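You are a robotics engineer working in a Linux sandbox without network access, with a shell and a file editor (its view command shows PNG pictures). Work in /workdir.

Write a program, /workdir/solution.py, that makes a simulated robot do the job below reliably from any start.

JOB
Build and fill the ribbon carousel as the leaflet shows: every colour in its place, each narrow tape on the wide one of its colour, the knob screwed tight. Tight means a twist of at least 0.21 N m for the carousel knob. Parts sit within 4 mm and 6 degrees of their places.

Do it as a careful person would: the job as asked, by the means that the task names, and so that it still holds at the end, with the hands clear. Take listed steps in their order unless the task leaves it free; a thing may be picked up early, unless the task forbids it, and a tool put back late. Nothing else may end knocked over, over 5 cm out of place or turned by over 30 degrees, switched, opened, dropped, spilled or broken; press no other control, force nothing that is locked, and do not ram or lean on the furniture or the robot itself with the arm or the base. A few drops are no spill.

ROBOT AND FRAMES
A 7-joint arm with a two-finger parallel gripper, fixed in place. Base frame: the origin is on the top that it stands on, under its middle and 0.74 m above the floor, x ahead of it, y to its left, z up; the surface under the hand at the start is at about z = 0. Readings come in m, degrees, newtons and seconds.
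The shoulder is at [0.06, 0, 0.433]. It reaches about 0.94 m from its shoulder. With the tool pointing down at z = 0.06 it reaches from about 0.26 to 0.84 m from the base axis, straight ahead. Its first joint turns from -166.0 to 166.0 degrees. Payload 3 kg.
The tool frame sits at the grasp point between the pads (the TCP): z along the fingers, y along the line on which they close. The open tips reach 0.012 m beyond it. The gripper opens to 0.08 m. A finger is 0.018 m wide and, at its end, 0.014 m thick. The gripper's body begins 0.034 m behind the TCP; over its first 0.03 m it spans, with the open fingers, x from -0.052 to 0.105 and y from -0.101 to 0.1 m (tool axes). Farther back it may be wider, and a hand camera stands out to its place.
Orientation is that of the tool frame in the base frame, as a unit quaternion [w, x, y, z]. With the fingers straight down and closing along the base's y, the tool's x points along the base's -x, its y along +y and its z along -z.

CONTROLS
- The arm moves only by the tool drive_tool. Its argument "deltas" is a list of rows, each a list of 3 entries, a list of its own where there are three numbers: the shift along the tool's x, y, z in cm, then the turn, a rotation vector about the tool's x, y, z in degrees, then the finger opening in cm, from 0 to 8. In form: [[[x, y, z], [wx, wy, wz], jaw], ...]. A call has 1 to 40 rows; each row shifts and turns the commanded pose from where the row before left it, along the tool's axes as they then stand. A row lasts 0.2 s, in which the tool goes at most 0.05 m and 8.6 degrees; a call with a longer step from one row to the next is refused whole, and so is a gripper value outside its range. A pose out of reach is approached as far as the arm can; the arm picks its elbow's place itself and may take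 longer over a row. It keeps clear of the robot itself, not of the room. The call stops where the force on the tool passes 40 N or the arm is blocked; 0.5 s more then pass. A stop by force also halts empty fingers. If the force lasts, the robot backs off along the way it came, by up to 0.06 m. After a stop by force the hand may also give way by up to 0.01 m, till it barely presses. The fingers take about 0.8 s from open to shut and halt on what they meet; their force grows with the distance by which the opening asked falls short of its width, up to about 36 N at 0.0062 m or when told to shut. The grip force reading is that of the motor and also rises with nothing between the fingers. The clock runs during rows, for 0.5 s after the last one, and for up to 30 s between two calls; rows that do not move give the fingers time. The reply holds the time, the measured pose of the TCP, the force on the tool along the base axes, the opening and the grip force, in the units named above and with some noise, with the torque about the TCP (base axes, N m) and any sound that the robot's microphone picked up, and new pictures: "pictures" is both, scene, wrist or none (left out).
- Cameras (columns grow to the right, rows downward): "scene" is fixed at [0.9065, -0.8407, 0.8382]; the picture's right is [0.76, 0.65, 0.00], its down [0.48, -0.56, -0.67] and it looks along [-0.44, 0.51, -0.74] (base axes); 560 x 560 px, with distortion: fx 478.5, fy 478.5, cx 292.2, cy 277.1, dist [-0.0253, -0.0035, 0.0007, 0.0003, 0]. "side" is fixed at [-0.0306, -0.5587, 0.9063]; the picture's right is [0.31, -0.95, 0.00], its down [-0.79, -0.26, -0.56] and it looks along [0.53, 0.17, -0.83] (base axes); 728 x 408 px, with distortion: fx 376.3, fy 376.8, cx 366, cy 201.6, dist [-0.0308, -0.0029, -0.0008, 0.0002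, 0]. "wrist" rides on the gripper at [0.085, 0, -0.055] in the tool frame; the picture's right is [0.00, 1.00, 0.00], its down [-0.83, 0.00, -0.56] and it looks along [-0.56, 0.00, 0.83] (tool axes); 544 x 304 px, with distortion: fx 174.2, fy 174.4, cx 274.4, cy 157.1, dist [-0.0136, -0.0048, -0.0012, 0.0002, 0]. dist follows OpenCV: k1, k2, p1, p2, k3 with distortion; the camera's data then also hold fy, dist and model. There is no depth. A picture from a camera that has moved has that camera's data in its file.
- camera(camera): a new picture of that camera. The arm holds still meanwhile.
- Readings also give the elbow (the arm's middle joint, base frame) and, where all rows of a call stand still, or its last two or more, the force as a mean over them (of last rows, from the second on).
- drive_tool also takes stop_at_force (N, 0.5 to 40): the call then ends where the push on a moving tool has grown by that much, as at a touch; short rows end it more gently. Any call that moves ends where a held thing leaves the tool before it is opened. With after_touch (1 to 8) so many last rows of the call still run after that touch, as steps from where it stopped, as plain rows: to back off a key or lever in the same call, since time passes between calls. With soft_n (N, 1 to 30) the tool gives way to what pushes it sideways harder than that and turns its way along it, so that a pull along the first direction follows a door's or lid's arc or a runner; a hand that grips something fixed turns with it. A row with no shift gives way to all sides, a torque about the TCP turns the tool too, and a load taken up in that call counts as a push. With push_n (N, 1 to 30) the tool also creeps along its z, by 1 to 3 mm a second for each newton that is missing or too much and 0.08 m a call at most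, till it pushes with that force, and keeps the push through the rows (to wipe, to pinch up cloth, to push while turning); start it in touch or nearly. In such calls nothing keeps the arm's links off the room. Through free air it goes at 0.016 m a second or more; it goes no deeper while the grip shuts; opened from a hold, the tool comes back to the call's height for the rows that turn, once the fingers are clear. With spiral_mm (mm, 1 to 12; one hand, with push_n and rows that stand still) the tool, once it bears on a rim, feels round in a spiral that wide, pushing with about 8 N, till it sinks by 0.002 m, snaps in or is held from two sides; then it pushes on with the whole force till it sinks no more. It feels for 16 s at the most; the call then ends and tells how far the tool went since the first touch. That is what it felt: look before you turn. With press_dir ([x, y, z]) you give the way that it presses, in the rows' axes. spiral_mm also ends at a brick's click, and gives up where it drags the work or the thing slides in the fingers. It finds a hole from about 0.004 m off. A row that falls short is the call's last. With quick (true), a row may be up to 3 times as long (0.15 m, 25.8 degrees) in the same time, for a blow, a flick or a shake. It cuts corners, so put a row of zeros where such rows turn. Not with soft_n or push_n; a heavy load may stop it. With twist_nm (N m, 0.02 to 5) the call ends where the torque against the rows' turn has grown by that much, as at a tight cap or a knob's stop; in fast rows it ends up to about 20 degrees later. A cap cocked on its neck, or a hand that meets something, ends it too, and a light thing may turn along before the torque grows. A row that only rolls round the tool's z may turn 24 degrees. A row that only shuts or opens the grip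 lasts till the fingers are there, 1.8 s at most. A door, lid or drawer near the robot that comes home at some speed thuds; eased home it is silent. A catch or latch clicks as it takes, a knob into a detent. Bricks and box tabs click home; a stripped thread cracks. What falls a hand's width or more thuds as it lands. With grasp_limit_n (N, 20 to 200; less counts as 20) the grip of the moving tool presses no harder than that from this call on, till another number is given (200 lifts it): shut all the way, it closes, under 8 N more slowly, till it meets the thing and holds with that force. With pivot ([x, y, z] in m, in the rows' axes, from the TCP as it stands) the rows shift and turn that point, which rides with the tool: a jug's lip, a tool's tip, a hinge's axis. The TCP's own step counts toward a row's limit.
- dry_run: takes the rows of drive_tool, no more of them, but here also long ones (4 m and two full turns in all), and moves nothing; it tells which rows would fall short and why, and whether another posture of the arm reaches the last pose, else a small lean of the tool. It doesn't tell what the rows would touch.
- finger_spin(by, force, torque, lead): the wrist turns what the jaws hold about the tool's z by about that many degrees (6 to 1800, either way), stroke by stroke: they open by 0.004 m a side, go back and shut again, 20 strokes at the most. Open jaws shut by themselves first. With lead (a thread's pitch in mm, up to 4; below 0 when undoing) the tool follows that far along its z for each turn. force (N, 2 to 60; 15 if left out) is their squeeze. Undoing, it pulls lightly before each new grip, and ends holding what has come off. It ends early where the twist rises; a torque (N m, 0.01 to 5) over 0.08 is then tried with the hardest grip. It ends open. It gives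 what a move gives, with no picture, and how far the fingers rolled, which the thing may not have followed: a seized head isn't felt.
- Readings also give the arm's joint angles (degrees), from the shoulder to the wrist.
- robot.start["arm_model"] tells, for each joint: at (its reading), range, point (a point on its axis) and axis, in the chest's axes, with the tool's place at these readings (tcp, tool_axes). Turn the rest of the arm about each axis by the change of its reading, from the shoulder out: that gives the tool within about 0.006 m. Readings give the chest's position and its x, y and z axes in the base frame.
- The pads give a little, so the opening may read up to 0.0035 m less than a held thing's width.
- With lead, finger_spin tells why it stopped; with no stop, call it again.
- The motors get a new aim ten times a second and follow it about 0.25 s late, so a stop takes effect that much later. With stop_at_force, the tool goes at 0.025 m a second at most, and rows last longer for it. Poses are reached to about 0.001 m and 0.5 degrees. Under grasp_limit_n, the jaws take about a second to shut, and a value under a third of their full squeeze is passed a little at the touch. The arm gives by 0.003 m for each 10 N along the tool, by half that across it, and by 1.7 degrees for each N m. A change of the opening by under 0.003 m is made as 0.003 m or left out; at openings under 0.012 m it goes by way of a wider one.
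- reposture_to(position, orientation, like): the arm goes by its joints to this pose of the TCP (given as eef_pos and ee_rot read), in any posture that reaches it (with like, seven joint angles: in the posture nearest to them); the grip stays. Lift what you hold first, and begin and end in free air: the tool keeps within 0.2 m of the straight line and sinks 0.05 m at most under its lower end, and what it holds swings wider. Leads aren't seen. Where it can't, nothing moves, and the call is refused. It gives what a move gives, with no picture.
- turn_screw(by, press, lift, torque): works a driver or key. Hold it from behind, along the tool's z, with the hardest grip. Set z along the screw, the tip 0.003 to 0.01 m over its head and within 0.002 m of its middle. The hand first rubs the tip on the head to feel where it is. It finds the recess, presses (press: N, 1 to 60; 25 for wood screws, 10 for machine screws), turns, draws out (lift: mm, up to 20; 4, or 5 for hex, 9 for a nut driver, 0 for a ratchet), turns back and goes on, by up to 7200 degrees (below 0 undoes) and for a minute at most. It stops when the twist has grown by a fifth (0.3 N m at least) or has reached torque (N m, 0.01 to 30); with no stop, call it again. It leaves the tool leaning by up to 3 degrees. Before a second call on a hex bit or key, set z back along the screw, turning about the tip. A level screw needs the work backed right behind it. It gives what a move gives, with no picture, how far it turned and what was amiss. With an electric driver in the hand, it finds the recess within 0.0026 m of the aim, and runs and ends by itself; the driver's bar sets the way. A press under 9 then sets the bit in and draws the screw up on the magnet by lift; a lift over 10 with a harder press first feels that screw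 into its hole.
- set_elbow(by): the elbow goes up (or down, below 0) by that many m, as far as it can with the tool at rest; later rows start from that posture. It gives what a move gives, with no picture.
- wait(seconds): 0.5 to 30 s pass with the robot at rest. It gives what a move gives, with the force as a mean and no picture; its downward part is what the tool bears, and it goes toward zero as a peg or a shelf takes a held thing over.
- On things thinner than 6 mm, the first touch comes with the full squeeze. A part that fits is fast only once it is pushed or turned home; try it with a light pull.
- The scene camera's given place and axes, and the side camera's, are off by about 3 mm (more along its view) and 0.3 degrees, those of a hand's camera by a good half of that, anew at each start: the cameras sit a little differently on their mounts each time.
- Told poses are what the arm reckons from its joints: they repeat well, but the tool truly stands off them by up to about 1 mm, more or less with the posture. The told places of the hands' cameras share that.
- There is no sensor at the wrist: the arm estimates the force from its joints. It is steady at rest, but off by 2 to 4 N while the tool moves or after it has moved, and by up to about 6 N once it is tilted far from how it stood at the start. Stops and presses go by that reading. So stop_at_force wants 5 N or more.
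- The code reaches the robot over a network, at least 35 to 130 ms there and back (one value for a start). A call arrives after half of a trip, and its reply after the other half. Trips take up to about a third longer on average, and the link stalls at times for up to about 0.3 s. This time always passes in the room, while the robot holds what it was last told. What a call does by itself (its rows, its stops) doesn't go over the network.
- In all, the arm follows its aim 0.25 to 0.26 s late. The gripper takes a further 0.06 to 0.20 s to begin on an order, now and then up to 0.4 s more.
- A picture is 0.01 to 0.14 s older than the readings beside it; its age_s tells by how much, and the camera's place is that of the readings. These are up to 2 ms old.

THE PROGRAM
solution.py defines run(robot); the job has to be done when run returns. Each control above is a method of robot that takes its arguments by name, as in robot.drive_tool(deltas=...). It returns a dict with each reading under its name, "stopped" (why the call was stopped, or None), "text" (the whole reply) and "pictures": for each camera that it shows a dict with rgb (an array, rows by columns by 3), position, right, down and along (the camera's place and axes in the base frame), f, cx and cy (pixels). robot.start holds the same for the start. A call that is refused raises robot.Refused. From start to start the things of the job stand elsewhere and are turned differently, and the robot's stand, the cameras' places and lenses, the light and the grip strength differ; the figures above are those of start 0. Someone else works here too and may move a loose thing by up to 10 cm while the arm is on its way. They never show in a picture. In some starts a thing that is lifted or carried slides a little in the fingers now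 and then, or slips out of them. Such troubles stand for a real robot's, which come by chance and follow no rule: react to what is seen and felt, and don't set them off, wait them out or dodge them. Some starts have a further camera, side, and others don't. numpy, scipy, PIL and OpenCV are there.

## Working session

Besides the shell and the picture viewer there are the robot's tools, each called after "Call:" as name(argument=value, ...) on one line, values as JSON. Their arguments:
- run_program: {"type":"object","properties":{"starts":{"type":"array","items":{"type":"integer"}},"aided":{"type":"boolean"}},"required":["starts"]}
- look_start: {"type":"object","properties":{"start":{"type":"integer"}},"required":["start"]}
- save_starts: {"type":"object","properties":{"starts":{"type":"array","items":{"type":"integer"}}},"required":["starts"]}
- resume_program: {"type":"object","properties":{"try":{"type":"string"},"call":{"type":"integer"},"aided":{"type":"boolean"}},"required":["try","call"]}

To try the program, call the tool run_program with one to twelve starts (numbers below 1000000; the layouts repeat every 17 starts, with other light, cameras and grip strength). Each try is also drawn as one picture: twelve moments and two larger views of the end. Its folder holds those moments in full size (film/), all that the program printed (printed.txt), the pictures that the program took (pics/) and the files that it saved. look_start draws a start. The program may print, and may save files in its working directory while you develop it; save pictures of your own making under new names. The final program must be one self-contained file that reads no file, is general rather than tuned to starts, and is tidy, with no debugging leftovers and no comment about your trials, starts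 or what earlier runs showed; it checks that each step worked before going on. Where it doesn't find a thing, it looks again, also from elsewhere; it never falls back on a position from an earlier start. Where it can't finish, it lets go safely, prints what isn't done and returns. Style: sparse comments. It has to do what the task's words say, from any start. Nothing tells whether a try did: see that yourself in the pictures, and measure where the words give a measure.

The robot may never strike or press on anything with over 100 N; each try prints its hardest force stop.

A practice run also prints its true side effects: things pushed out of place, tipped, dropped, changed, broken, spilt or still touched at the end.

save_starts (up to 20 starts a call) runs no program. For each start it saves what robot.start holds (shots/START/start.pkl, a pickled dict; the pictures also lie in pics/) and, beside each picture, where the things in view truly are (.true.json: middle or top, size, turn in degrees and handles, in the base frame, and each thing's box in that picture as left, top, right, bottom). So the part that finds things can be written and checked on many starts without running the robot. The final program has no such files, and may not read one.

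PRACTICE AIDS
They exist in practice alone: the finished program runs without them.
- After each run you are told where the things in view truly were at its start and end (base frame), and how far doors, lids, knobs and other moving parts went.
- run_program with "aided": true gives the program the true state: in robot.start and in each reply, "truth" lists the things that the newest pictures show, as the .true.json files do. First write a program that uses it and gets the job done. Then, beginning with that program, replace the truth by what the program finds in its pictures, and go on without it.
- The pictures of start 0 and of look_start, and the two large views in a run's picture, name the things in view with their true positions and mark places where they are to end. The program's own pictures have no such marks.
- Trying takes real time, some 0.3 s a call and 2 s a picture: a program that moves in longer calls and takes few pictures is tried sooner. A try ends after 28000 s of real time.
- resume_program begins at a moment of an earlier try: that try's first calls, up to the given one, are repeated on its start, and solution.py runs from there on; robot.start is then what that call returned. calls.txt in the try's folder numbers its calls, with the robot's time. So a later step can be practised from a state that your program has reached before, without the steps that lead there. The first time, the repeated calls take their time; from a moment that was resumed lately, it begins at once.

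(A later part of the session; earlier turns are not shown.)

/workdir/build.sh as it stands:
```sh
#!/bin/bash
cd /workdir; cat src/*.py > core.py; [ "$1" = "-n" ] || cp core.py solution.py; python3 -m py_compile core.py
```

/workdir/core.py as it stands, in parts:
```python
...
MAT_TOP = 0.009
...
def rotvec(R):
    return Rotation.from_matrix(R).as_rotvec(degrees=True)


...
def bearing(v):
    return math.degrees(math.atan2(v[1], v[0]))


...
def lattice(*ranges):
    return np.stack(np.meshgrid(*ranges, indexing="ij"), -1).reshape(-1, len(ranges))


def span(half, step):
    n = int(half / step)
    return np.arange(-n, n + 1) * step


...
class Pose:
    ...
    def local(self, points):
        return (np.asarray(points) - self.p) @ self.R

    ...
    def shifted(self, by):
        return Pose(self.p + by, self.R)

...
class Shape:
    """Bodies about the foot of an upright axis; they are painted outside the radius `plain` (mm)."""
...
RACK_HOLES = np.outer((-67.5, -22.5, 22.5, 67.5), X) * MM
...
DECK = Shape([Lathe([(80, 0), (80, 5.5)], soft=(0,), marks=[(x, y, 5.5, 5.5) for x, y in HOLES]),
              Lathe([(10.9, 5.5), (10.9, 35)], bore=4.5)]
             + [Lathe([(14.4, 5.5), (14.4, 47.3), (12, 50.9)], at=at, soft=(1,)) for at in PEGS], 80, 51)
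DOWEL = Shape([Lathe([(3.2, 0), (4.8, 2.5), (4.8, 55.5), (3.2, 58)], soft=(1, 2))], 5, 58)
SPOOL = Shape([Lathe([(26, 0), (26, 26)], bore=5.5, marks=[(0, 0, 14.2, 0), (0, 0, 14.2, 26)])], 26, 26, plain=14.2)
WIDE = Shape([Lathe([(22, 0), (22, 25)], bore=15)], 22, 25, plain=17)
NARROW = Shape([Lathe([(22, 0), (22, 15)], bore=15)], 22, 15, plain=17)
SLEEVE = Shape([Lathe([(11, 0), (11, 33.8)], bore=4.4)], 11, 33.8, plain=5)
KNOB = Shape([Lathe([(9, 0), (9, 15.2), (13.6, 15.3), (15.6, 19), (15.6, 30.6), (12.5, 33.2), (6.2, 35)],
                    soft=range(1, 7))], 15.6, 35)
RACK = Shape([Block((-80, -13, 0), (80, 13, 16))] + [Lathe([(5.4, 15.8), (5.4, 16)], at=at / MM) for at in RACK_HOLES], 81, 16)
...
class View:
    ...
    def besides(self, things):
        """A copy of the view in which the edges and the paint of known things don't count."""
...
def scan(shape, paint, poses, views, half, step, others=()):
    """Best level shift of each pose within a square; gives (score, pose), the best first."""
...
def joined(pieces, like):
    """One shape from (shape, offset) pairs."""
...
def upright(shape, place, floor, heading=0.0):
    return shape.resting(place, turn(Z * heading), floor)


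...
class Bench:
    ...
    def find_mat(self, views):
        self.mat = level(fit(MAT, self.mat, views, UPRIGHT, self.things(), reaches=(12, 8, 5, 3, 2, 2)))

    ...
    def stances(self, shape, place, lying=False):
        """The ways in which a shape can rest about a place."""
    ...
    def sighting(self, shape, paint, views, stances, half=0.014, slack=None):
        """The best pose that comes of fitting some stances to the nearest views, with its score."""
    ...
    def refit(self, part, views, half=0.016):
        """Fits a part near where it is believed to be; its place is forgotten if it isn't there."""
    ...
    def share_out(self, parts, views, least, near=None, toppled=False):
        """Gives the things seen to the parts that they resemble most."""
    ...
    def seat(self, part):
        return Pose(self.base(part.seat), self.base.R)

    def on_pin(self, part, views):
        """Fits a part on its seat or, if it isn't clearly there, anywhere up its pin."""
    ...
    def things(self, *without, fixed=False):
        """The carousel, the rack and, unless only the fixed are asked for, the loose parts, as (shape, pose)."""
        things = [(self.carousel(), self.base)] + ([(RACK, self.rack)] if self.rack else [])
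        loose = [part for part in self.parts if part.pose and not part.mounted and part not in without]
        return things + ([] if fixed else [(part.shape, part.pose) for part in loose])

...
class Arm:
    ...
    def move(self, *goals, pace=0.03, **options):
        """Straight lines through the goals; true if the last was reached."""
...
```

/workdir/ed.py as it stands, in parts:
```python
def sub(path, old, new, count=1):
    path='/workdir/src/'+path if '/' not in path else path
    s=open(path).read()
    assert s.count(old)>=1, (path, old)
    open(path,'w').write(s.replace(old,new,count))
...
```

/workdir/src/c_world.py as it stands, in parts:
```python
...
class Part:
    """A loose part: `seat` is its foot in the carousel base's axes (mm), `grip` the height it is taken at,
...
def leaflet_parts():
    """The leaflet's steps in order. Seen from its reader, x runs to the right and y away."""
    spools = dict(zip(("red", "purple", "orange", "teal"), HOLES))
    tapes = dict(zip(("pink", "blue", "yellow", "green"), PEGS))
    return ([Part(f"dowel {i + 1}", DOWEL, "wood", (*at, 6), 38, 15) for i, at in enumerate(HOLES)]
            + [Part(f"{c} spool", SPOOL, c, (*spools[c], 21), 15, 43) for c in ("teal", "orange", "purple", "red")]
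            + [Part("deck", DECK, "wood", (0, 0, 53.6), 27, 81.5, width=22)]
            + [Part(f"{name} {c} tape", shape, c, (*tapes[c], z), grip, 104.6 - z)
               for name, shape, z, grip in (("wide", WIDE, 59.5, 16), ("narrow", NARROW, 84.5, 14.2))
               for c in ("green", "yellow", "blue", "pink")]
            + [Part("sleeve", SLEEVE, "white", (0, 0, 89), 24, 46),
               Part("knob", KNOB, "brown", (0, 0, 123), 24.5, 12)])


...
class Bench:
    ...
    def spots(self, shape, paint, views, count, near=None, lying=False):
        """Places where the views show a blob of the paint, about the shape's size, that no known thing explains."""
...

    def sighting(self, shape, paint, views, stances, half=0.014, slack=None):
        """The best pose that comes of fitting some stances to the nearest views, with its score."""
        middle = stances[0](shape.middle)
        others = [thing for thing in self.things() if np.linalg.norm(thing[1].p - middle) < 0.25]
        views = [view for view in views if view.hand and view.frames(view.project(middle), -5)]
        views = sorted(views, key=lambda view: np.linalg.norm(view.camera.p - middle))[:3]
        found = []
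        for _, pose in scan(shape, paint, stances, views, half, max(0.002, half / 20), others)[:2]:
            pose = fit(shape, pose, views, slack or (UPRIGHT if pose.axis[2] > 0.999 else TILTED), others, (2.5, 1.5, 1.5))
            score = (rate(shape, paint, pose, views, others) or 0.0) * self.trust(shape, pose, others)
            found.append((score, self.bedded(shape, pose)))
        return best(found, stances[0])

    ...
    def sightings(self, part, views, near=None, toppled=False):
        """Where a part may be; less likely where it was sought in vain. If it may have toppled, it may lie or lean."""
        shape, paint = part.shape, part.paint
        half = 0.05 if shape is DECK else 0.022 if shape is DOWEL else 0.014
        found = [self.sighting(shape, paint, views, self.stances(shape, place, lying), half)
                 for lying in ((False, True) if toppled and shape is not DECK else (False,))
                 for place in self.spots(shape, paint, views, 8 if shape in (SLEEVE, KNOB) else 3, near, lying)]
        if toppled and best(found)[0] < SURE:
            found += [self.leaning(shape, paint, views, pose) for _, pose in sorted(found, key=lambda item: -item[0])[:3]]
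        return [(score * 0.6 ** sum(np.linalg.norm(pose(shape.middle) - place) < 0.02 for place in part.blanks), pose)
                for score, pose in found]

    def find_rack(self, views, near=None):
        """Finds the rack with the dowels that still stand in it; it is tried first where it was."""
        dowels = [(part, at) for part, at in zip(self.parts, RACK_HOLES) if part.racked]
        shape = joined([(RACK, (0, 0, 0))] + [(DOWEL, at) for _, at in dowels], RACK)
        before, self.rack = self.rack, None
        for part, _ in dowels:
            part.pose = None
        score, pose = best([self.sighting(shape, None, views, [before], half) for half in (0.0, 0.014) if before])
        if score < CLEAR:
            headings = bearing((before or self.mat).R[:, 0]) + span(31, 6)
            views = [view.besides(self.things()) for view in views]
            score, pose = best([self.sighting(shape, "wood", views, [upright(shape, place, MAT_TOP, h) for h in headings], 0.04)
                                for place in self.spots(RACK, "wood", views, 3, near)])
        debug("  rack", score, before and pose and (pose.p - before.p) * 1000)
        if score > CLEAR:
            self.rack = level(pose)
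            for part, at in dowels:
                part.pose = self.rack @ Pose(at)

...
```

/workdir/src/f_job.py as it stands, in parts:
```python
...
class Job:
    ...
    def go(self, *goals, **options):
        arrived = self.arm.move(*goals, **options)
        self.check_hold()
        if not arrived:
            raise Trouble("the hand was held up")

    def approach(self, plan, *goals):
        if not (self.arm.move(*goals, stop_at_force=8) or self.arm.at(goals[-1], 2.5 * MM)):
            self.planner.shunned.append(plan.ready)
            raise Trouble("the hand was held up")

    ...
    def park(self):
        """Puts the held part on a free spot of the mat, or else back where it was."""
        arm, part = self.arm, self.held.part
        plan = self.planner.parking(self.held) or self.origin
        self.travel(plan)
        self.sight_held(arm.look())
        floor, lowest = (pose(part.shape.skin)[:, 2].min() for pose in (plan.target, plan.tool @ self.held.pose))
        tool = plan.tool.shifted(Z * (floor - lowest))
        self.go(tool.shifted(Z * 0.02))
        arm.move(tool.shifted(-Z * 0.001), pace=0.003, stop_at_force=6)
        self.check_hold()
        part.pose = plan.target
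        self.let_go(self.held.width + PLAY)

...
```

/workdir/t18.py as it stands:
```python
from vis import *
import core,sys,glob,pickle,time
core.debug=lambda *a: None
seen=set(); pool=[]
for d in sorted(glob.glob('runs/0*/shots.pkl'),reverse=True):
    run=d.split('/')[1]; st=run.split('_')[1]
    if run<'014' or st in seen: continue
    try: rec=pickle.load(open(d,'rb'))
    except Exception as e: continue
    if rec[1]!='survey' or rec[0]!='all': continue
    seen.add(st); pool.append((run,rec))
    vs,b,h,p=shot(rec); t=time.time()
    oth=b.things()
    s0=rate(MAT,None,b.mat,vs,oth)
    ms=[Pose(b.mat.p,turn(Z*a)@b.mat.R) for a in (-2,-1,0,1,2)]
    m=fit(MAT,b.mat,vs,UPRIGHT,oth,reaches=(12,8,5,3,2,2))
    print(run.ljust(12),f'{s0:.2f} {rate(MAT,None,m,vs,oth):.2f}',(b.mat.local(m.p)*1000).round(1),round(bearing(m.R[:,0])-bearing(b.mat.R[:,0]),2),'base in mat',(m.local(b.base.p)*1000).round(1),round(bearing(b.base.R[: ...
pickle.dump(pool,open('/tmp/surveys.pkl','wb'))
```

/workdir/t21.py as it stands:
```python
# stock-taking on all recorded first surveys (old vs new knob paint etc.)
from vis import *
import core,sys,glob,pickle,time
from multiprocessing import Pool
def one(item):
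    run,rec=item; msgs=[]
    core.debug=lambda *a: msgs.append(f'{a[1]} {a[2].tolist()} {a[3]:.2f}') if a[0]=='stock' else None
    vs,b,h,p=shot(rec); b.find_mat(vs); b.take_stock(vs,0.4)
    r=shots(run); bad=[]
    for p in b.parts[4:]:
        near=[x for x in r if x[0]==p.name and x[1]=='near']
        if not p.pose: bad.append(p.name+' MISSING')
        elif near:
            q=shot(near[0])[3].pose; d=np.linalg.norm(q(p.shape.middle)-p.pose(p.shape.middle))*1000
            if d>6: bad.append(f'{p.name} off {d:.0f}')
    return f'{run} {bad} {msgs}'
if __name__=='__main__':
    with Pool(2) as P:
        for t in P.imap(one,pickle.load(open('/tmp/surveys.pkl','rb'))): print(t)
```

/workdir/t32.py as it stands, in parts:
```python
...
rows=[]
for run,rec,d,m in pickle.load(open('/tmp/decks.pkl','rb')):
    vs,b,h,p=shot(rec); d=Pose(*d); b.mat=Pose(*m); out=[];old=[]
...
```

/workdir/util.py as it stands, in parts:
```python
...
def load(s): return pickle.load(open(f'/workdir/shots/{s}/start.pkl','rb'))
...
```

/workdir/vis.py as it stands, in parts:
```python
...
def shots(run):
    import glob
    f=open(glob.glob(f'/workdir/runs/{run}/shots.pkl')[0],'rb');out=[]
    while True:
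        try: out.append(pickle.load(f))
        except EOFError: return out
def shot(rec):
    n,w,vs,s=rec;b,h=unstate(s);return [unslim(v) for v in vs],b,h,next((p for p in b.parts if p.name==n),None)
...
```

View /workdir/view/b.png

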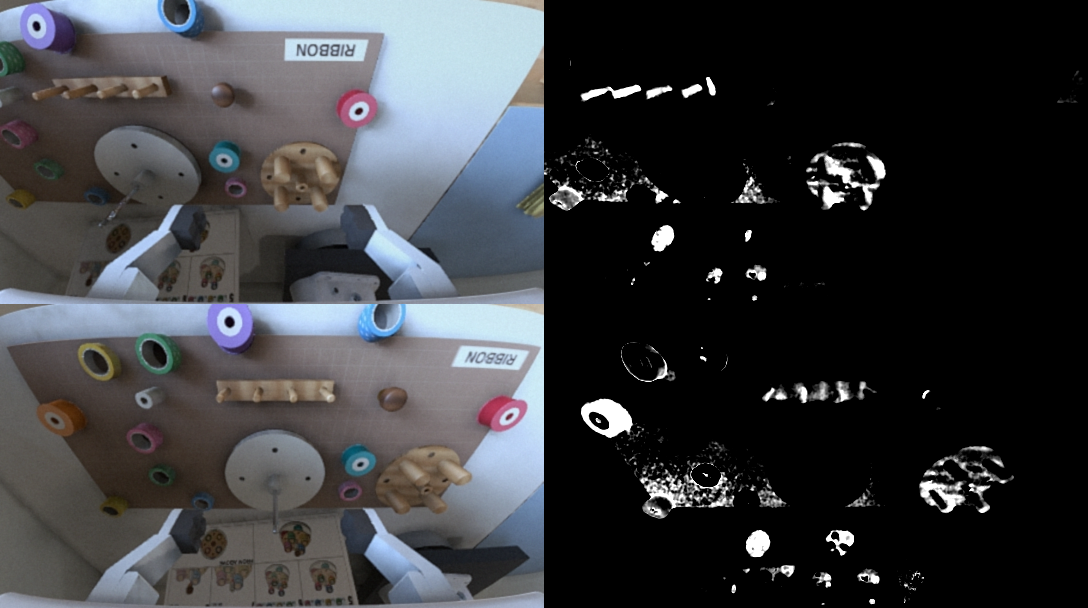

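```bash
cd /workdir && cat > t33.py <<'EOF'
from vis import *
import core,sys,glob,pickle,time
from multiprocessing import Pool
core.debug=lambda *a: None
def one(item):
    run,rec,d,m=item
    vs,b,h,p=shot(rec); d=Pose(*d); b.mat=Pose(*m)
    t=time.time()
    views=[v.besides(b.things()) for v in vs]
    plate=Shape(DECK.bodies[:1],80,5.5)
    tiles=[upright(plate,place,MAT_TOP) for place in b.mat(lattice(span(.41,.08),np.arange(-.2,.13,.08),[0.]))]
    f=scan(plate,None,tiles,views,.042,.003,b.things())[:4]
    t1=time.time()-t
    out=[]
    for s,po in f:
        sc,q=b.sighting(DECK,None,views,b.stances(DECK,po.p),.012)
        out.append((round(float(s),2),round(sc,2),int(np.linalg.norm(q.p-d.p)*1000)))
    return f'{run} {t1:.1f} {time.time()-t:.1f} {out}'
with Pool(2) as P:
    for t in P.imap(one,pickle.load(open('/tmp/decks.pkl','rb'))): print(t)
EOF
time python3 t33.py
```

```text
034_start50 1.8 3.9 [(0.3, np.float64(0.59), 0), (0.19, np.float64(0.59), 0), (0.18, np.float64(0.03), 293), (0.17, np.float64(0.06), 148)]
034_start49 1.6 3.6 [(0.34, np.float64(0.64), 0), (0.25, np.float64(0.64), 0), (0.18, np.float64(0.02), 294), (0.16, np.float64(0.64), 0)]
034_start48 1.6 3.3 [(0.28, np.float64(0.53), 1), (0.18, np.float64(0.02), 311), (0.17, np.float64(0.53), 1), (0.16, np.float64(0.53), 1)]
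034_start46 1.6 4.1 [(0.25, np.float64(0.52), 0), (0.19, np.float64(0.01), 292), (0.17, np.float64(0.07), 148), (0.16, np.float64(0.03), 276)]
034_start45 1.7 3.5 [(0.24, np.float64(0.02), 301), (0.2, np.float64(0.57), 0), (0.17, np.float64(0.09), 630), (0.16, np.float64(0.1), 365)]
034_start42 1.7 3.4 [(0.29, np.float64(0.57), 1), (0.19, np.float64(0.02), 303), (0.18, np.float64(0.57), 1), (0.17, np.float64(0.57), 1)]
033_start47 1.6 3.3 [(0.26, np.float64(0.53), 0), (0.21, np.float64(0.01), 301), (0.19, np.float64(0.53), 0), (0.17, np.float64(0.53), 0)]
033_start44 1.7 3.7 [(0.28, np.float64(0.56), 0), (0.21, np.float64(0.01), 284), (0.2, np.float64(0.56), 0), (0.16, np.float64(0.08), 581)]
033_start41 1.8 3.6 [(0.22, np.float64(0.58), 0), (0.19, np.float64(0.01), 281), (0.16, np.float64(0.07), 425), (0.16, np.float64(0.58), 0)]
032_start40 1.9 4.0 [(0.3, np.float64(0.57), 1), (0.2, np.float64(0.03), 303), (0.19, np.float64(0.57), 1), (0.16, np.float64(0.57), 1)]
027_start55 1.6 3.2 [(0.31, np.float64(0.59), 1), (0.21, np.float64(0.01), 299), (0.19, np.float64(0.59), 1), (0.15, np.float64(0.08), 160)]
027_start51 1.7 4.1 [(0.3, np.float64(0.51), 0), (0.2, np.float64(0.02), 301), (0.18, np.float64(0.51), 0), (0.18, np.float64(0.51), 0)]
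027_start43 1.6 3.4 [(0.25, np.float64(0.57), 1), (0.24, np.float64(0.0), 289), (0.2, np.float64(0.08), 161), (0.18, np.float64(0.57), 1)]
026_start39 1.6 3.5 [(0.29, np.float64(0.51), 1), (0.22, np.float64(0.01), 285), (0.18, np.float64(0.51), 1), (0.16, np.float64(0.51), 1)]
026_start38 1.6 3.9 [(0.33, np.float64(0.54), 0), (0.21, np.float64(0.02), 328), (0.18, np.float64(0.54), 0), (0.15, np.float64(0.54), 0)]
026_start37 1.8 4.0 [(0.26, np.float64(0.6), 1), (0.2, np.float64(0.01), 286), (0.18, np.float64(0.6), 1), (0.17, np.float64(0.07), 157)]
026_start36 1.9 4.1 [(0.32, np.float64(0.59), 0), (0.29, np.float64(0.59), 0), (0.2, np.float64(0.02), 284), (0.17, np.float64(0.03), 245)]
026_start35 2.0 4.5 [(0.3, np.float64(0.58), 1), (0.21, np.float64(0.01), 299), (0.19, np.float64(0.58), 1), (0.14, np.float64(0.01), 301)]
026_start34 1.9 4.4 [(0.34, np.float64(0.61), 1), (0.26, np.float64(0.61), 1), (0.19, np.float64(0.04), 316), (0.19, np.float64(0.02), 317)]
025_start26 1.9 4.3 [(0.23, np.float64(0.01), 281), (0.2, np.float64(0.56), 1), (0.18, np.float64(0.09), 163), (0.16, np.float64(0.56), 1)]
025_start24 2.0 4.4 [(0.31, np.float64(0.62), 0), (0.21, np.float64(0.62), 0), (0.19, np.float64(0.07), 609), (0.17, np.float64(0.01), 315)]
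025_start22 2.0 4.6 [(0.34, np.float64(0.59), 1), (0.21, np.float64(0.59), 1), (0.2, np.float64(0.03), 307), (0.19, np.float64(0.02), 280)]
025_start21 1.6 3.7 [(0.31, np.float64(0.6), 0), (0.2, np.float64(0.0), 299), (0.18, np.float64(0.6), 0), (0.16, np.float64(0.07), 159)]
024_start33 2.0 4.5 [(0.31, np.float64(0.54), 0), (0.21, np.float64(0.02), 296), (0.19, np.float64(0.54), 0), (0.17, np.float64(0.07), 148)]
024_start32 1.8 3.8 [(0.28, np.float64(0.6), 0), (0.19, np.float64(0.01), 323), (0.17, np.float64(0.6), 0), (0.16, np.float64(0.12), 90)]
024_start30 1.8 3.9 [(0.27, np.float64(0.57), 1), (0.2, np.float64(0.57), 1), (0.2, np.float64(0.02), 306), (0.16, np.float64(0.57), 1)]
024_start20 2.0 4.7 [(0.25, np.float64(0.58), 1), (0.19, np.float64(0.58), 1), (0.19, np.float64(0.02), 278), (0.18, np.float64(0.07), 161)]
024_start18 1.7 4.0 [(0.36, np.float64(0.62), 1), (0.26, np.float64(0.62), 1), (0.22, np.float64(0.02), 328), (0.18, np.float64(0.04), 314)]
024_start17 2.2 4.9 [(0.3, np.float64(0.55), 0), (0.19, np.float64(0.02), 301), (0.19, np.float64(0.55), 0), (0.19, np.float64(0.55), 0)]
023_start19 1.8 4.4 [(0.34, np.float64(0.61), 0), (0.29, np.float64(0.61), 0), (0.2, np.float64(0.01), 268), (0.2, np.float64(0.04), 244)]
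021_start8 1.7 3.5 [(0.27, np.float64(0.54), 0), (0.2, np.float64(0.02), 302), (0.18, np.float64(0.54), 0), (0.15, np.float64(0.08), 126)]
021_start6 1.9 3.6 [(0.28, np.float64(0.57), 1), (0.18, np.float64(0.01), 286), (0.18, np.float64(0.57), 1), (0.17, np.float64(0.57), 1)]
021_start12 2.2 5.2 [(0.25, np.float64(0.59), 1), (0.18, np.float64(0.01), 264), (0.18, np.float64(0.03), 210), (0.18, np.float64(0.59), 1)]
021_start11 1.8 3.5 [(0.25, np.float64(0.01), 300), (0.18, np.float64(0.07), 375), (0.17, np.float64(0.56), 0), (0.17, np.float64(0.07), 625)]
021_start10 2.1 4.9 [(0.31, np.float64(0.56), 1), (0.21, np.float64(0.01), 302), (0.19, np.float64(0.56), 1), (0.15, np.float64(0.08), 578)]
019_start9 1.9 4.6 [(0.23, np.float64(0.01), 276), (0.19, np.float64(0.56), 0), (0.18, np.float64(0.06), 183), (0.15, np.float64(0.03), 251)]
019_start4 2.1 4.7 [(0.3, np.float64(0.58), 1), (0.2, np.float64(0.01), 298), (0.19, np.float64(0.58), 1), (0.16, np.float64(0.03), 270)]
019_start0 1.8 3.5 [(0.28, np.float64(0.56), 1), (0.19, np.float64(0.56), 1), (0.19, np.float64(0.03), 301), (0.18, np.float64(0.57), 1)]
014_start7 2.0 4.7 [(0.24, np.float64(0.56), 0), (0.2, np.float64(0.02), 306), (0.17, np.float64(0.08), 608), (0.16, np.float64(0.56), 0)]
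014_start5 1.7 3.9 [(0.27, np.float64(0.51), 0), (0.22, np.float64(0.01), 284), (0.2, np.float64(0.02), 232), (0.18, np.float64(0.02), 258)]
014_start2 2.1 5.4 [(0.34, np.float64(0.58), 1), (0.27, np.float64(0.58), 1), (0.19, np.float64(0.01), 266), (0.16, np.float64(0.03), 240)]
014_start14 1.8 4.0 [(0.28, np.float64(0.56), 0), (0.19, np.float64(0.0), 318), (0.18, np.float64(0.56), 0), (0.18, np.float64(0.56), 0)]
real	1m26.788s
user	2m49.685s
sys	0m0.921s
```

```bash
cd /workdir && cat ed.py && python3 - <<'EOF'
from ed import *
sub('c_world.py','''Part("deck", DECK, "wood", (0, 0, 53.6)''','''Part("deck", DECK, None, (0, 0, 53.6)''')
sub('c_world.py','''    def sighting(self, shape, paint, views, stances, half=0.014, slack=None):''','''    def plates(self, views):
        """Places where the views show the deck's rim or its wood."""
        plate = Shape(DECK.bodies[:1], 80, 5.5)
        tiles = [upright(plate, place, MAT_TOP) for place in self.mat(lattice(span(0.41, 0.08), span(0.17, 0.08) - 0.04, [0.0]))]
        rims = scan(plate, None, tiles, views, 0.042, 0.003, self.things())
        return [pose.p for _, pose in rims[:5]] + self.spots(DECK, "wood", views, 2)

    def sighting(self, shape, paint, views, stances, half=0.014, slack=None):''')
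sub('c_world.py','''                 for place in self.spots(shape, paint, views, 8 if shape in (SLEEVE, KNOB) else 3, near, lying)]''',
'''                 for place in (self.plates(views) if shape is DECK else
                               self.spots(shape, paint, views, 8 if shape in (SLEEVE, KNOB) else 3, near, lying))]''')
sub('f_job.py','''        self.go(tool.shifted(Z * 0.02))
        arm.move(tool.shifted(-Z * 0.001), pace=0.003, stop_at_force=6)''','''        self.approach(plan, tool.shifted(Z * 0.008))
        arm.move(tool.shifted(-Z * 0.001), pace=0.003, stop_at_force=6)''')
EOF
./build.sh -n; cat t20.py; cat scores.py
```

```text
def sub(path, old, new, count=1):
    path='/workdir/src/'+path if '/' not in path else path
    s=open(path).read()
    assert s.count(old)>=1, (path, old)
    open(path,'w').write(s.replace(old,new,count))
def between(path, start, end, new):
    path='/workdir/src/'+path if '/' not in path else path
    s=open(path).read(); i=s.index(start); j=s.index(end,i) if end else len(s)
    open(path,'w').write(s[:i]+new+s[j:])
# replays refit on all far/near shots; reports those where the outcome differs from the next recorded belief
from vis import *
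import core,sys,glob,pickle,time
from multiprocessing import Pool
core.debug=lambda *a: None
def one(run):
    out=[]; r=shots(run); vs,b0,_,_=shot(r[0])
    mat=None
    if r[0][0]=='all': b0.find_mat(vs); mat=b0.mat
    n=0
    for i,rec in enumerate(r[:-1]):
        if rec[1] not in('far','near') : continue
        vs,b,h,p=shot(rec)
        if p.racked or not p.pose: continue
        b.mat=mat or b.mat; before=p.pose; n+=1
        s,po=b.refit(p,vs,0.016 if rec[1]=='far' else .006)
        nx=shot(r[i+1])[1]; q=next(x for x in nx.parts if x.name==p.name).pose or before
        d=np.linalg.norm(po(p.shape.middle)-q(p.shape.middle))*1000; a=angle(po.axis,q.axis); a=min(a,180-a)
        if d>3 or a>6 or s<.45: out.append((f'{run} {i} {p.name} {rec[1]} {s:.2f} d {d:.1f} a {a:.0f} tilt {angle(po.axis,Z):.0f}',tile(vs[0],p.shape,po,size=130,zoom=.9,label=f'{run[1:3]}.{run[9:]} {i} {s:.2f}') if d>3 or a>6 else None))
    return out
if __name__=='__main__':
    runs=sorted(d.split('/')[1] for p in sys.argv[1:] for d in glob.glob(f'runs/{p}*/shots.pkl'))
    with Pool(4) as P: res=sum(P.map(one,runs,1),[])
    for t,_ in res: print(t)
    sheet([i for _,i in res if i is not None][:50],10)
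import re,glob,sys,collections
import numpy as np
for d in sorted(sum((glob.glob(f'runs/{p}*/log.txt') for p in sys.argv[1:]),[])):
    s=collections.defaultdict(list); cur=None
    for l in open(d):
        m=re.match(r'== (.*) call',l)
        if m: cur=m[1]; kind=cur.split()[0] if cur.split()[0] in('dowel','wide','narrow') else cur.split()[-1]
        m=re.match(r'  spot (.*?) ([-\d.]+) \[',l)
        if m and m[1]==cur: s[kind].append(float(m[2]))
        m=re.match(r'  (rack|base|after|held) ([-\d.]+) ',l)
        if m: s[m[1]].append(float(m[2]))
    print(d.split('/')[1].ljust(12),' '.join(f'{k} {min(s[k]):.2f}/{np.median(s[k]):.2f}' for k in ('rack','spool','deck','wide','narrow','sleeve','knob','base','after') if s[k]))
```

```bash
cd /workdir && cat > t34.py <<'EOF'
from vis import *
import core,sys,glob,pickle,time
from multiprocessing import Pool
def one(run):
    msgs=[]
    core.debug=lambda *a: msgs.append(a)
    out=[]; r=shots(run); vs,b0,_,_=shot(r[0]); mat=None
    if r[0][0]=='all': b0.find_mat(vs); mat=b0.mat
    for i,rec in enumerate(r[:-1]):
        if rec[0]!='deck': continue
        vs,b,h,p=shot(rec); b.mat=mat or b.mat
        if rec[1] in('far','near') and p.pose:
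            before=p.pose; b.refit(p,vs,0.016 if rec[1]=='far' else .006); s=msgs[-1][2]
            nx=shot(r[i+1])[1]; q=nx.parts[8].pose or before
            out.append(f'{rec[1]} {s:.2f} '+(f'd{np.linalg.norm(p.pose.p-q.p)*1000:.1f} a{np.linalg.norm(rotvec(p.pose.R@q.R.T)):.0f}' if p.pose else 'LOST'))
        if rec[1]=='after':
            s,po=b.on_pin(p,vs); out.append(f'after {s:.2f} {np.linalg.norm(po.p-b.seat(p).p)*1000:.1f}')
        if rec[1]=='survey':
            p.pose=None; b.share_out([p],vs,.4,rec[3]['last'],True); out.append(f'survey {p.pose and p.pose.p.round(3)}')
    return run+' '+' | '.join(out)
if __name__=='__main__':
    runs=sorted(d.split('/')[1] for p in sys.argv[1:] for d in glob.glob(f'runs/{p}*/shots.pkl'))
    with Pool(2) as P:
        for t in P.imap(one,runs): print(t)
EOF
time python3 t34.py 021 024 025 026 027 028 029 030 031
```

```text
021_start10 far 0.71 d0.0 a0 | near 0.68 d0.3 a0 | after 0.62 0.9
021_start11 far 0.69 d0.0 a0 | near 0.66 d0.5 a0 | after 0.56 1.4
021_start12 far 0.64 d0.0 a0 | near 0.62 d0.7 a0 | after 0.60 1.1
021_start6 far 0.71 d0.0 a0 | near 0.70 d0.3 a0 | after 0.59 0.9
021_start8 far 0.72 d0.0 a0 | near 0.75 d0.3 a0 | after 0.60 1.5
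024_start17 far 0.67 d0.0 a0 | near 0.65 d0.3 a0 | after 0.60 0.9
024_start18 far 0.64 d0.0 a0 | near 0.67 d0.9 a0 | after 0.55 0.7
024_start20 far 0.65 d0.0 a0 | near 0.65 d0.3 a0 | after 0.56 0.7
024_start30 far 0.67 d0.0 a0 | near 0.68 d0.2 a0 | after 0.57 0.6
024_start32 far 0.64 d0.0 a0 | near 0.66 d0.1 a0 | after 0.55 1.3
024_start33 far 0.59 d0.0 a0 | near 0.60 d0.3 a0 | after 0.49 0.5
025_start21 far 0.76 d0.0 a0 | near 0.75 d0.5 a0 | survey [ 0.255 -0.661  0.009] | far 0.80 d0.0 a0 | near 0.74 d0.3 a0 | after 0.72 1.5
025_start22 far 0.68 d0.0 a0 | near 0.69 d0.4 a0 | survey [ 0.169 -0.305  0.008] | far 0.61 d0.0 a0 | near 0.57 d0.4 a0 | after 0.52 0.6
025_start24 far 0.67 d0.0 a0 | near 0.64 d0.5 a0 | survey [ 0.272 -0.1    0.009] | far 0.66 d0.0 a0 | near 0.62 d0.4 a0 | after 0.57 1.2
025_start26 far 0.67 d0.0 a0 | near 0.63 d0.1 a0 | survey [ 0.29  -0.081  0.009] | far 0.66 d0.0 a0 | near 0.63 d0.1 a0 | after 0.58 0.9
026_start34 far 0.70 d0.0 a0 | near 0.71 d0.1 a0 | after 0.58 1.4
026_start35 far 0.70 d0.0 a0 | near 0.67 d0.2 a0 | after 0.59 1.1
026_start36 far 0.70 d0.0 a0 | near 0.70 d0.4 a0 | after 0.52 1.2
026_start37 far 0.71 d0.0 a0 | near 0.66 d0.5 a0 | after 0.59 1.2
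026_start38 survey [ 0.253 -0.681  0.009] | far 0.69 d0.0 a0 | near 0.66 d0.4 a0 | after 0.54 0.7 | survey None
026_start39 far 0.61 d0.0 a0 | near 0.61 d0.3 a0 | after 0.50 0.7
027_start40 far 0.73 d0.0 a0 | near 0.74 d0.2 a0 | after 0.59 0.5
027_start41 far 0.71 d0.0 a0 | near 0.70 d0.5 a0 | after 0.63 1.0
027_start42 far 0.73 d0.0 a0 | near 0.73 d0.2 a0 | after 0.56 1.6
027_start43 far 0.71 d0.0 a0 | near 0.73 d0.1 a0 | after 0.56 1.0
027_start51 far 0.65 d0.0 a0 | near 0.65 d0.3 a0 | after 0.47 1.1
027_start55 far 0.72 d0.0 a0 | near 0.69 d0.3 a0 | after 0.61 2.0
028_start42 far 0.74 d0.0 a0 | near 0.74 d0.3 a0
029_start35 far 0.69 d0.0 a0 | near 0.66 d0.3 a0
030_start55 far 0.72 d0.0 a0 | near 0.69 d0.3 a0
031_start44 far 0.69 d0.0 a0 | near 0.71 d0.3 a0 | after 0.59 1.0
031_start45 far 0.70 d0.0 a0 | near 0.70 d0.3 a0 | after 0.61 1.0
031_start46 far 0.62 d0.0 a0 | near 0.64 d0.5 a0 | after 0.51 0.5
031_start47 far 0.64 d0.0 a0 | near 0.65 d0.2 a0 | after 0.55 0.7
031_start48 survey [ 0.121 -0.304  0.01 ] | far 0.77 d0.0 a0 | near 0.75 d0.1 a0 | after 0.57 1.3
031_start49 far 0.66 d0.0 a0 | near 0.61 d0.4 a0 | after 0.53 1.0
031_start50 far 0.64 d0.0 a0 | near 0.64 d0.2 a0 | after 0.56 0.8
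real	1m16.543s
user	2m19.952s
sys	0m3.571s
```

```bash
cd /workdir && cat > t35.py <<'EOF'
from vis import *
import core,sys,glob,pickle,time
from multiprocessing import Pool
core.debug=lambda *a: None
def one(item):
    run,rec,d,m=item
    vs,b,h,p=shot(rec); d=Pose(*d); b.mat=Pose(*m); b.parts[8].pose=d
    views=[v.besides(b.things()) for v in vs]
    shape = joined([(RACK, (0, 0, 0))] + [(DOWEL, at) for at in RACK_HOLES], RACK)
    b.share_out([p for p in b.parts if p.shape in (SPOOL,WIDE,NARROW)],vs,.4)
    views=[v.besides(b.things()) for v in vs]
    headings = bearing(b.mat.R[:, 0]) + span(31, 6); out=[]
    for place in b.spots(RACK,'wood',views,3):
        r=[b.sighting(shape, pa, views, [upright(shape, place, MAT_TOP, h) for h in headings], 0.04) for pa in ('wood',None)]
        out.append(' '.join(f'{s:.2f} {(b.mat.local(po.p)[:2]*1000).round().astype(int).tolist()}' for s,po in r))
    return f'{run} '+' | '.join(out)
with Pool(2) as P:
    for t in P.imap(one,pickle.load(open('/tmp/decks.pkl','rb'))[::2]): print(t)
EOF
time python3 t35.py
```

```text
034_start50 0.63 [0, -160] 0.61 [0, -160] | 0.50 [-405, -274] 0.10 [-378, -236] | 0.10 [-263, -201] 0.16 [-246, -212]
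034_start48 0.47 [0, -160] 0.59 [0, -160] | 0.06 [-299, 56] 0.04 [-308, 59] | 0.05 [267, 78] 0.02 [320, 91]
034_start45 0.59 [0, -160] 0.57 [0, -160] | 0.09 [371, 89] 0.10 [330, 117] | 0.13 [-329, -231] 0.15 [-266, -230]
033_start47 0.57 [1, -160] 0.59 [0, -160] | 0.07 [356, 90] 0.04 [315, 104] | 0.09 [-382, -170] 0.06 [-327, -197]
033_start41 0.63 [0, -160] 0.59 [0, -160] | 0.10 [-303, -204] 0.11 [-267, -205] | 0.41 [-479, -273] 0.13 [-411, -242]
027_start55 0.62 [0, -160] 0.64 [0, -160] | 0.07 [250, -219] 0.12 [230, -219] | 0.09 [-262, -231] 0.16 [-222, -219]
027_start43 0.62 [-1, -160] 0.59 [-1, -160] | 0.08 [318, 92] 0.04 [318, 92] | 0.12 [-252, -215] 0.15 [-248, -212]
026_start38 0.51 [0, -161] 0.58 [0, -161] | 0.09 [288, 64] 0.05 [270, 34] | 0.11 [88, 51] -0.01 [51, 87]
026_start36 0.65 [0, -160] 0.65 [0, -160] | 0.09 [371, 82] 0.01 [362, 105] | 0.10 [-380, -162] 0.11 [-347, -205]
026_start34 0.68 [0, -160] 0.60 [0, -160] | 0.05 [82, 51] -0.02 [101, 71] | 0.04 [-126, 70] 0.06 [-128, 74]
025_start24 0.65 [0, -160] 0.53 [0, -160] | 0.08 [355, -197] 0.12 [322, -220] | 0.09 [-264, -205] 0.12 [-264, -205]
025_start21 0.62 [0, -161] 0.66 [0, -161] | 0.08 [-262, -228] 0.12 [-224, -215] | 0.06 [216, -214] 0.13 [243, -220]
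024_start32 0.52 [-1, -160] 0.58 [-1, -160] | 0.04 [-307, -16] 0.05 [-301, -8] | 0.01 [62, 76] -0.00 [79, 91]
024_start20 0.63 [-1, -160] 0.55 [-1, -160] | 0.02 [155, 41] 0.02 [94, 87] | 0.07 [-348, -190] 0.17 [-308, -207]
024_start17 0.66 [0, -160] 0.60 [0, -160] | 0.03 [287, 94] 0.02 [297, 118] | 0.16 [-210, -293] 0.16 [-279, -238]
021_start8 0.57 [0, -160] 0.60 [0, -160] | 0.06 [312, 95] 0.05 [358, 97] | 0.01 [-370, 125] 0.03 [-367, 119]
021_start12 0.72 [-1, -161] 0.60 [-1, -161] | 0.04 [328, 32] 0.00 [302, -2] | 0.03 [-94, 83] 0.05 [-139, 8]
021_start10 0.61 [0, -161] 0.61 [0, -161] | 0.07 [-245, -105] 0.03 [-204, -119]
019_start4 0.20 [514, 169] 0.12 [470, 152] | 0.63 [1, -160] 0.63 [1, -160] | 0.07 [356, 67] 0.06 [365, 30]
014_start7 0.62 [0, -160] 0.59 [0, -160] | 0.04 [299, 17] 0.05 [309, -2] | 0.11 [-265, -205] 0.17 [-263, -204]
014_start2 0.56 [-1, -160] 0.61 [-1, -160] | 0.08 [308, 40] 0.03 [304, 42] | 0.10 [92, 121] 0.03 [69, 96]
real	1m52.314s
user	3m35.370s
sys	0m1.983s
```

```bash
cd /workdir && python3 - <<'EOF'
from ed import *
sub('c_world.py','''self.sighting(shape, "wood", views, [upright(shape, place, MAT_TOP, h) for h in headings], 0.04)
                                for place in self.spots(RACK, "wood", views, 3, near)])''','''self.sighting(shape, None, views, [upright(shape, place, MAT_TOP, h) for h in headings], 0.04)
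                                for place in self.spots(RACK, "wood", views, 6, near)])''')
EOF
./build.sh; python3 t18.py >/dev/null 2>&1; time python3 t21.py
```

```text
034_start50 [] ['deck [0.59, 0.11, 0.08] 0.59']
034_start49 ['wide blue tape MISSING'] ['wide blue tape [0.52, 0.48, 0.02] 0.00', 'knob [0.59, 0.44, 0.36] 0.59']
034_start48 [] ['deck [0.54, 0.08, 0.06] 0.54']
034_start46 [] ['deck [0.52, 0.08, 0.07] 0.52', 'narrow blue tape [0.71, 0.59, 0.27] 0.59']
034_start45 [] ['deck [0.57, 0.11, 0.11] 0.57', 'narrow blue tape [0.63, 0.57, 0.18] 0.57']
034_start42 [] ['deck [0.57, 0.1, 0.05] 0.57']
033_start47 ['sleeve MISSING'] ['deck [0.53, 0.11, 0.02] 0.53', 'sleeve [0.35, 0.29, 0.26] 0.07']
033_start44 [] ['deck [0.56, 0.08, 0.08] 0.56', 'narrow blue tape [0.59, 0.58, 0.0] 0.59']
033_start41 [] ['deck [0.58, 0.07, 0.04] 0.58', 'narrow blue tape [0.6, 0.52, 0.15] 0.60', 'sleeve [0.58, 0.32, 0.28] 0.58']
032_start40 [] ['deck [0.57, 0.16, 0.09] 0.57', 'narrow green tape [0.62, 0.5, 0.18] 0.50']
027_start55 [] ['deck [0.59, 0.11, 0.05] 0.59', 'sleeve [0.59, 0.26, 0.19] 0.59']
027_start51 [] ['deck [0.51, 0.09, 0.07] 0.51', 'narrow pink tape [0.57, 0.55, 0.42] 0.57', 'sleeve [0.53, 0.34, 0.31] 0.53', 'knob [0.58, 0.5, 0.46] 0.58']
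027_start43 [] ['deck [0.57, 0.09, 0.08] 0.57']
026_start39 [] ['deck [0.51, 0.07, 0.03] 0.51', 'narrow green tape [0.53, 0.51, 0.0] 0.51', 'narrow blue tape [0.62, 0.49, 0.26] 0.49']
026_start38 [] ['deck [0.54, 0.12, 0.04] 0.54', 'narrow pink tape [0.58, 0.57, 0.33] 0.58', 'sleeve [0.57, 0.22, 0.22] 0.57']
026_start37 [] []
026_start36 [] ['deck [0.59, 0.09, 0.03] 0.59', 'sleeve [0.46, 0.16, 0.16] 0.46']
026_start35 [] ['deck [0.58, 0.09, 0.05] 0.58', 'narrow green tape [0.6, 0.58, 0.2] 0.58']
026_start34 ['purple spool off 84'] []
025_start26 [] ['deck [0.56, 0.09, 0.09] 0.56']
025_start24 ['wide pink tape off 88'] []
025_start22 [] ['deck [0.59, 0.07, 0.03] 0.59', 'narrow green tape [0.6, 0.52, 0.21] 0.52']
025_start21 [] ['deck [0.6, 0.11, 0.05] 0.60', 'sleeve [0.59, 0.19, 0.17] 0.59']
024_start33 [] ['deck [0.54, 0.1, 0.06] 0.54', 'narrow blue tape [0.6, 0.51, 0.0] 0.60']
024_start32 [] ['deck [0.6, 0.09, 0.08] 0.60']
024_start30 [] ['deck [0.57, 0.11, 0.09] 0.57', 'sleeve [0.44, 0.31, 0.3] 0.44']
024_start20 [] ['deck [0.58, 0.1, 0.07] 0.58']
024_start18 [] ['narrow green tape [0.6, 0.56, 0.18] 0.56']
024_start17 [] ['deck [0.55, 0.07, 0.05] 0.55', 'sleeve [0.55, 0.4, 0.31] 0.55']
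023_start19 [] ['sleeve [0.42, 0.24, 0.18] 0.42']
022_start3 [] ['deck [0.53, 0.09, 0.09] 0.53', 'narrow blue tape [0.62, 0.44, 0.21] 0.44']
022_start16 [] ['deck [0.54, 0.12, 0.07] 0.54', 'narrow blue tape [0.54, 0.49, 0.0] 0.49', 'narrow pink tape [0.59, 0.5, 0.38] 0.59']
022_start13 ['sleeve MISSING'] ['deck [0.6, 0.1, 0.02] 0.60', 'sleeve [0.26, 0.26, 0.24] 0.08']
022_start1 [] ['deck [0.57, 0.04, 0.03] 0.57', 'narrow green tape [0.59, 0.55, 0.18] 0.55']
021_start8 [] ['deck [0.54, 0.07, 0.06] 0.54', 'wide pink tape [0.6, 0.58, 0.39] 0.58']
021_start6 [] ['deck [0.57, 0.04, 0.03] 0.57', 'narrow green tape [0.61, 0.49, 0.2] 0.49']
021_start12 [] ['deck [0.59, 0.13, 0.04] 0.59', 'narrow blue tape [0.63, 0.58, 0.3] 0.58']
021_start11 [] ['deck [0.56, 0.11, 0.1] 0.56', 'narrow blue tape [0.64, 0.55, 0.17] 0.55']
021_start10 [] ['deck [0.57, 0.08, 0.08] 0.57']
019_start9 [] ['deck [0.56, 0.1, 0.08] 0.56', 'narrow pink tape [0.49, 0.48, 0.36] 0.49']
019_start4 [] ['deck [0.58, 0.06, 0.01] 0.58', 'orange spool [0.56, 0.41, 0.12] 0.56', 'sleeve [0.55, 0.17, 0.16] 0.55']
019_start0 [] ['deck [0.57, 0.06, 0.04] 0.57', 'sleeve [0.56, 0.38, 0.31] 0.56']
014_start7 [] ['deck [0.56, 0.08, 0.08] 0.56', 'narrow blue tape [0.57, 0.55, 0.23] 0.55', 'sleeve [0.51, 0.36, 0.33] 0.51']
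014_start5 [] ['deck [0.51, 0.08, 0.04] 0.51', 'narrow green tape [0.53, 0.53, 0.0] 0.53']
014_start2 ['sleeve off 674'] ['deck [0.58, 0.11, 0.02] 0.58', 'sleeve [0.43, 0.18, 0.17] 0.43']
014_start14 [] ['deck [0.56, 0.08, 0.06] 0.56', 'purple spool [0.6, 0.0, 0.0] 0.60']
real	8m57.434s
user	17m19.946s
sys	0m23.870s
```

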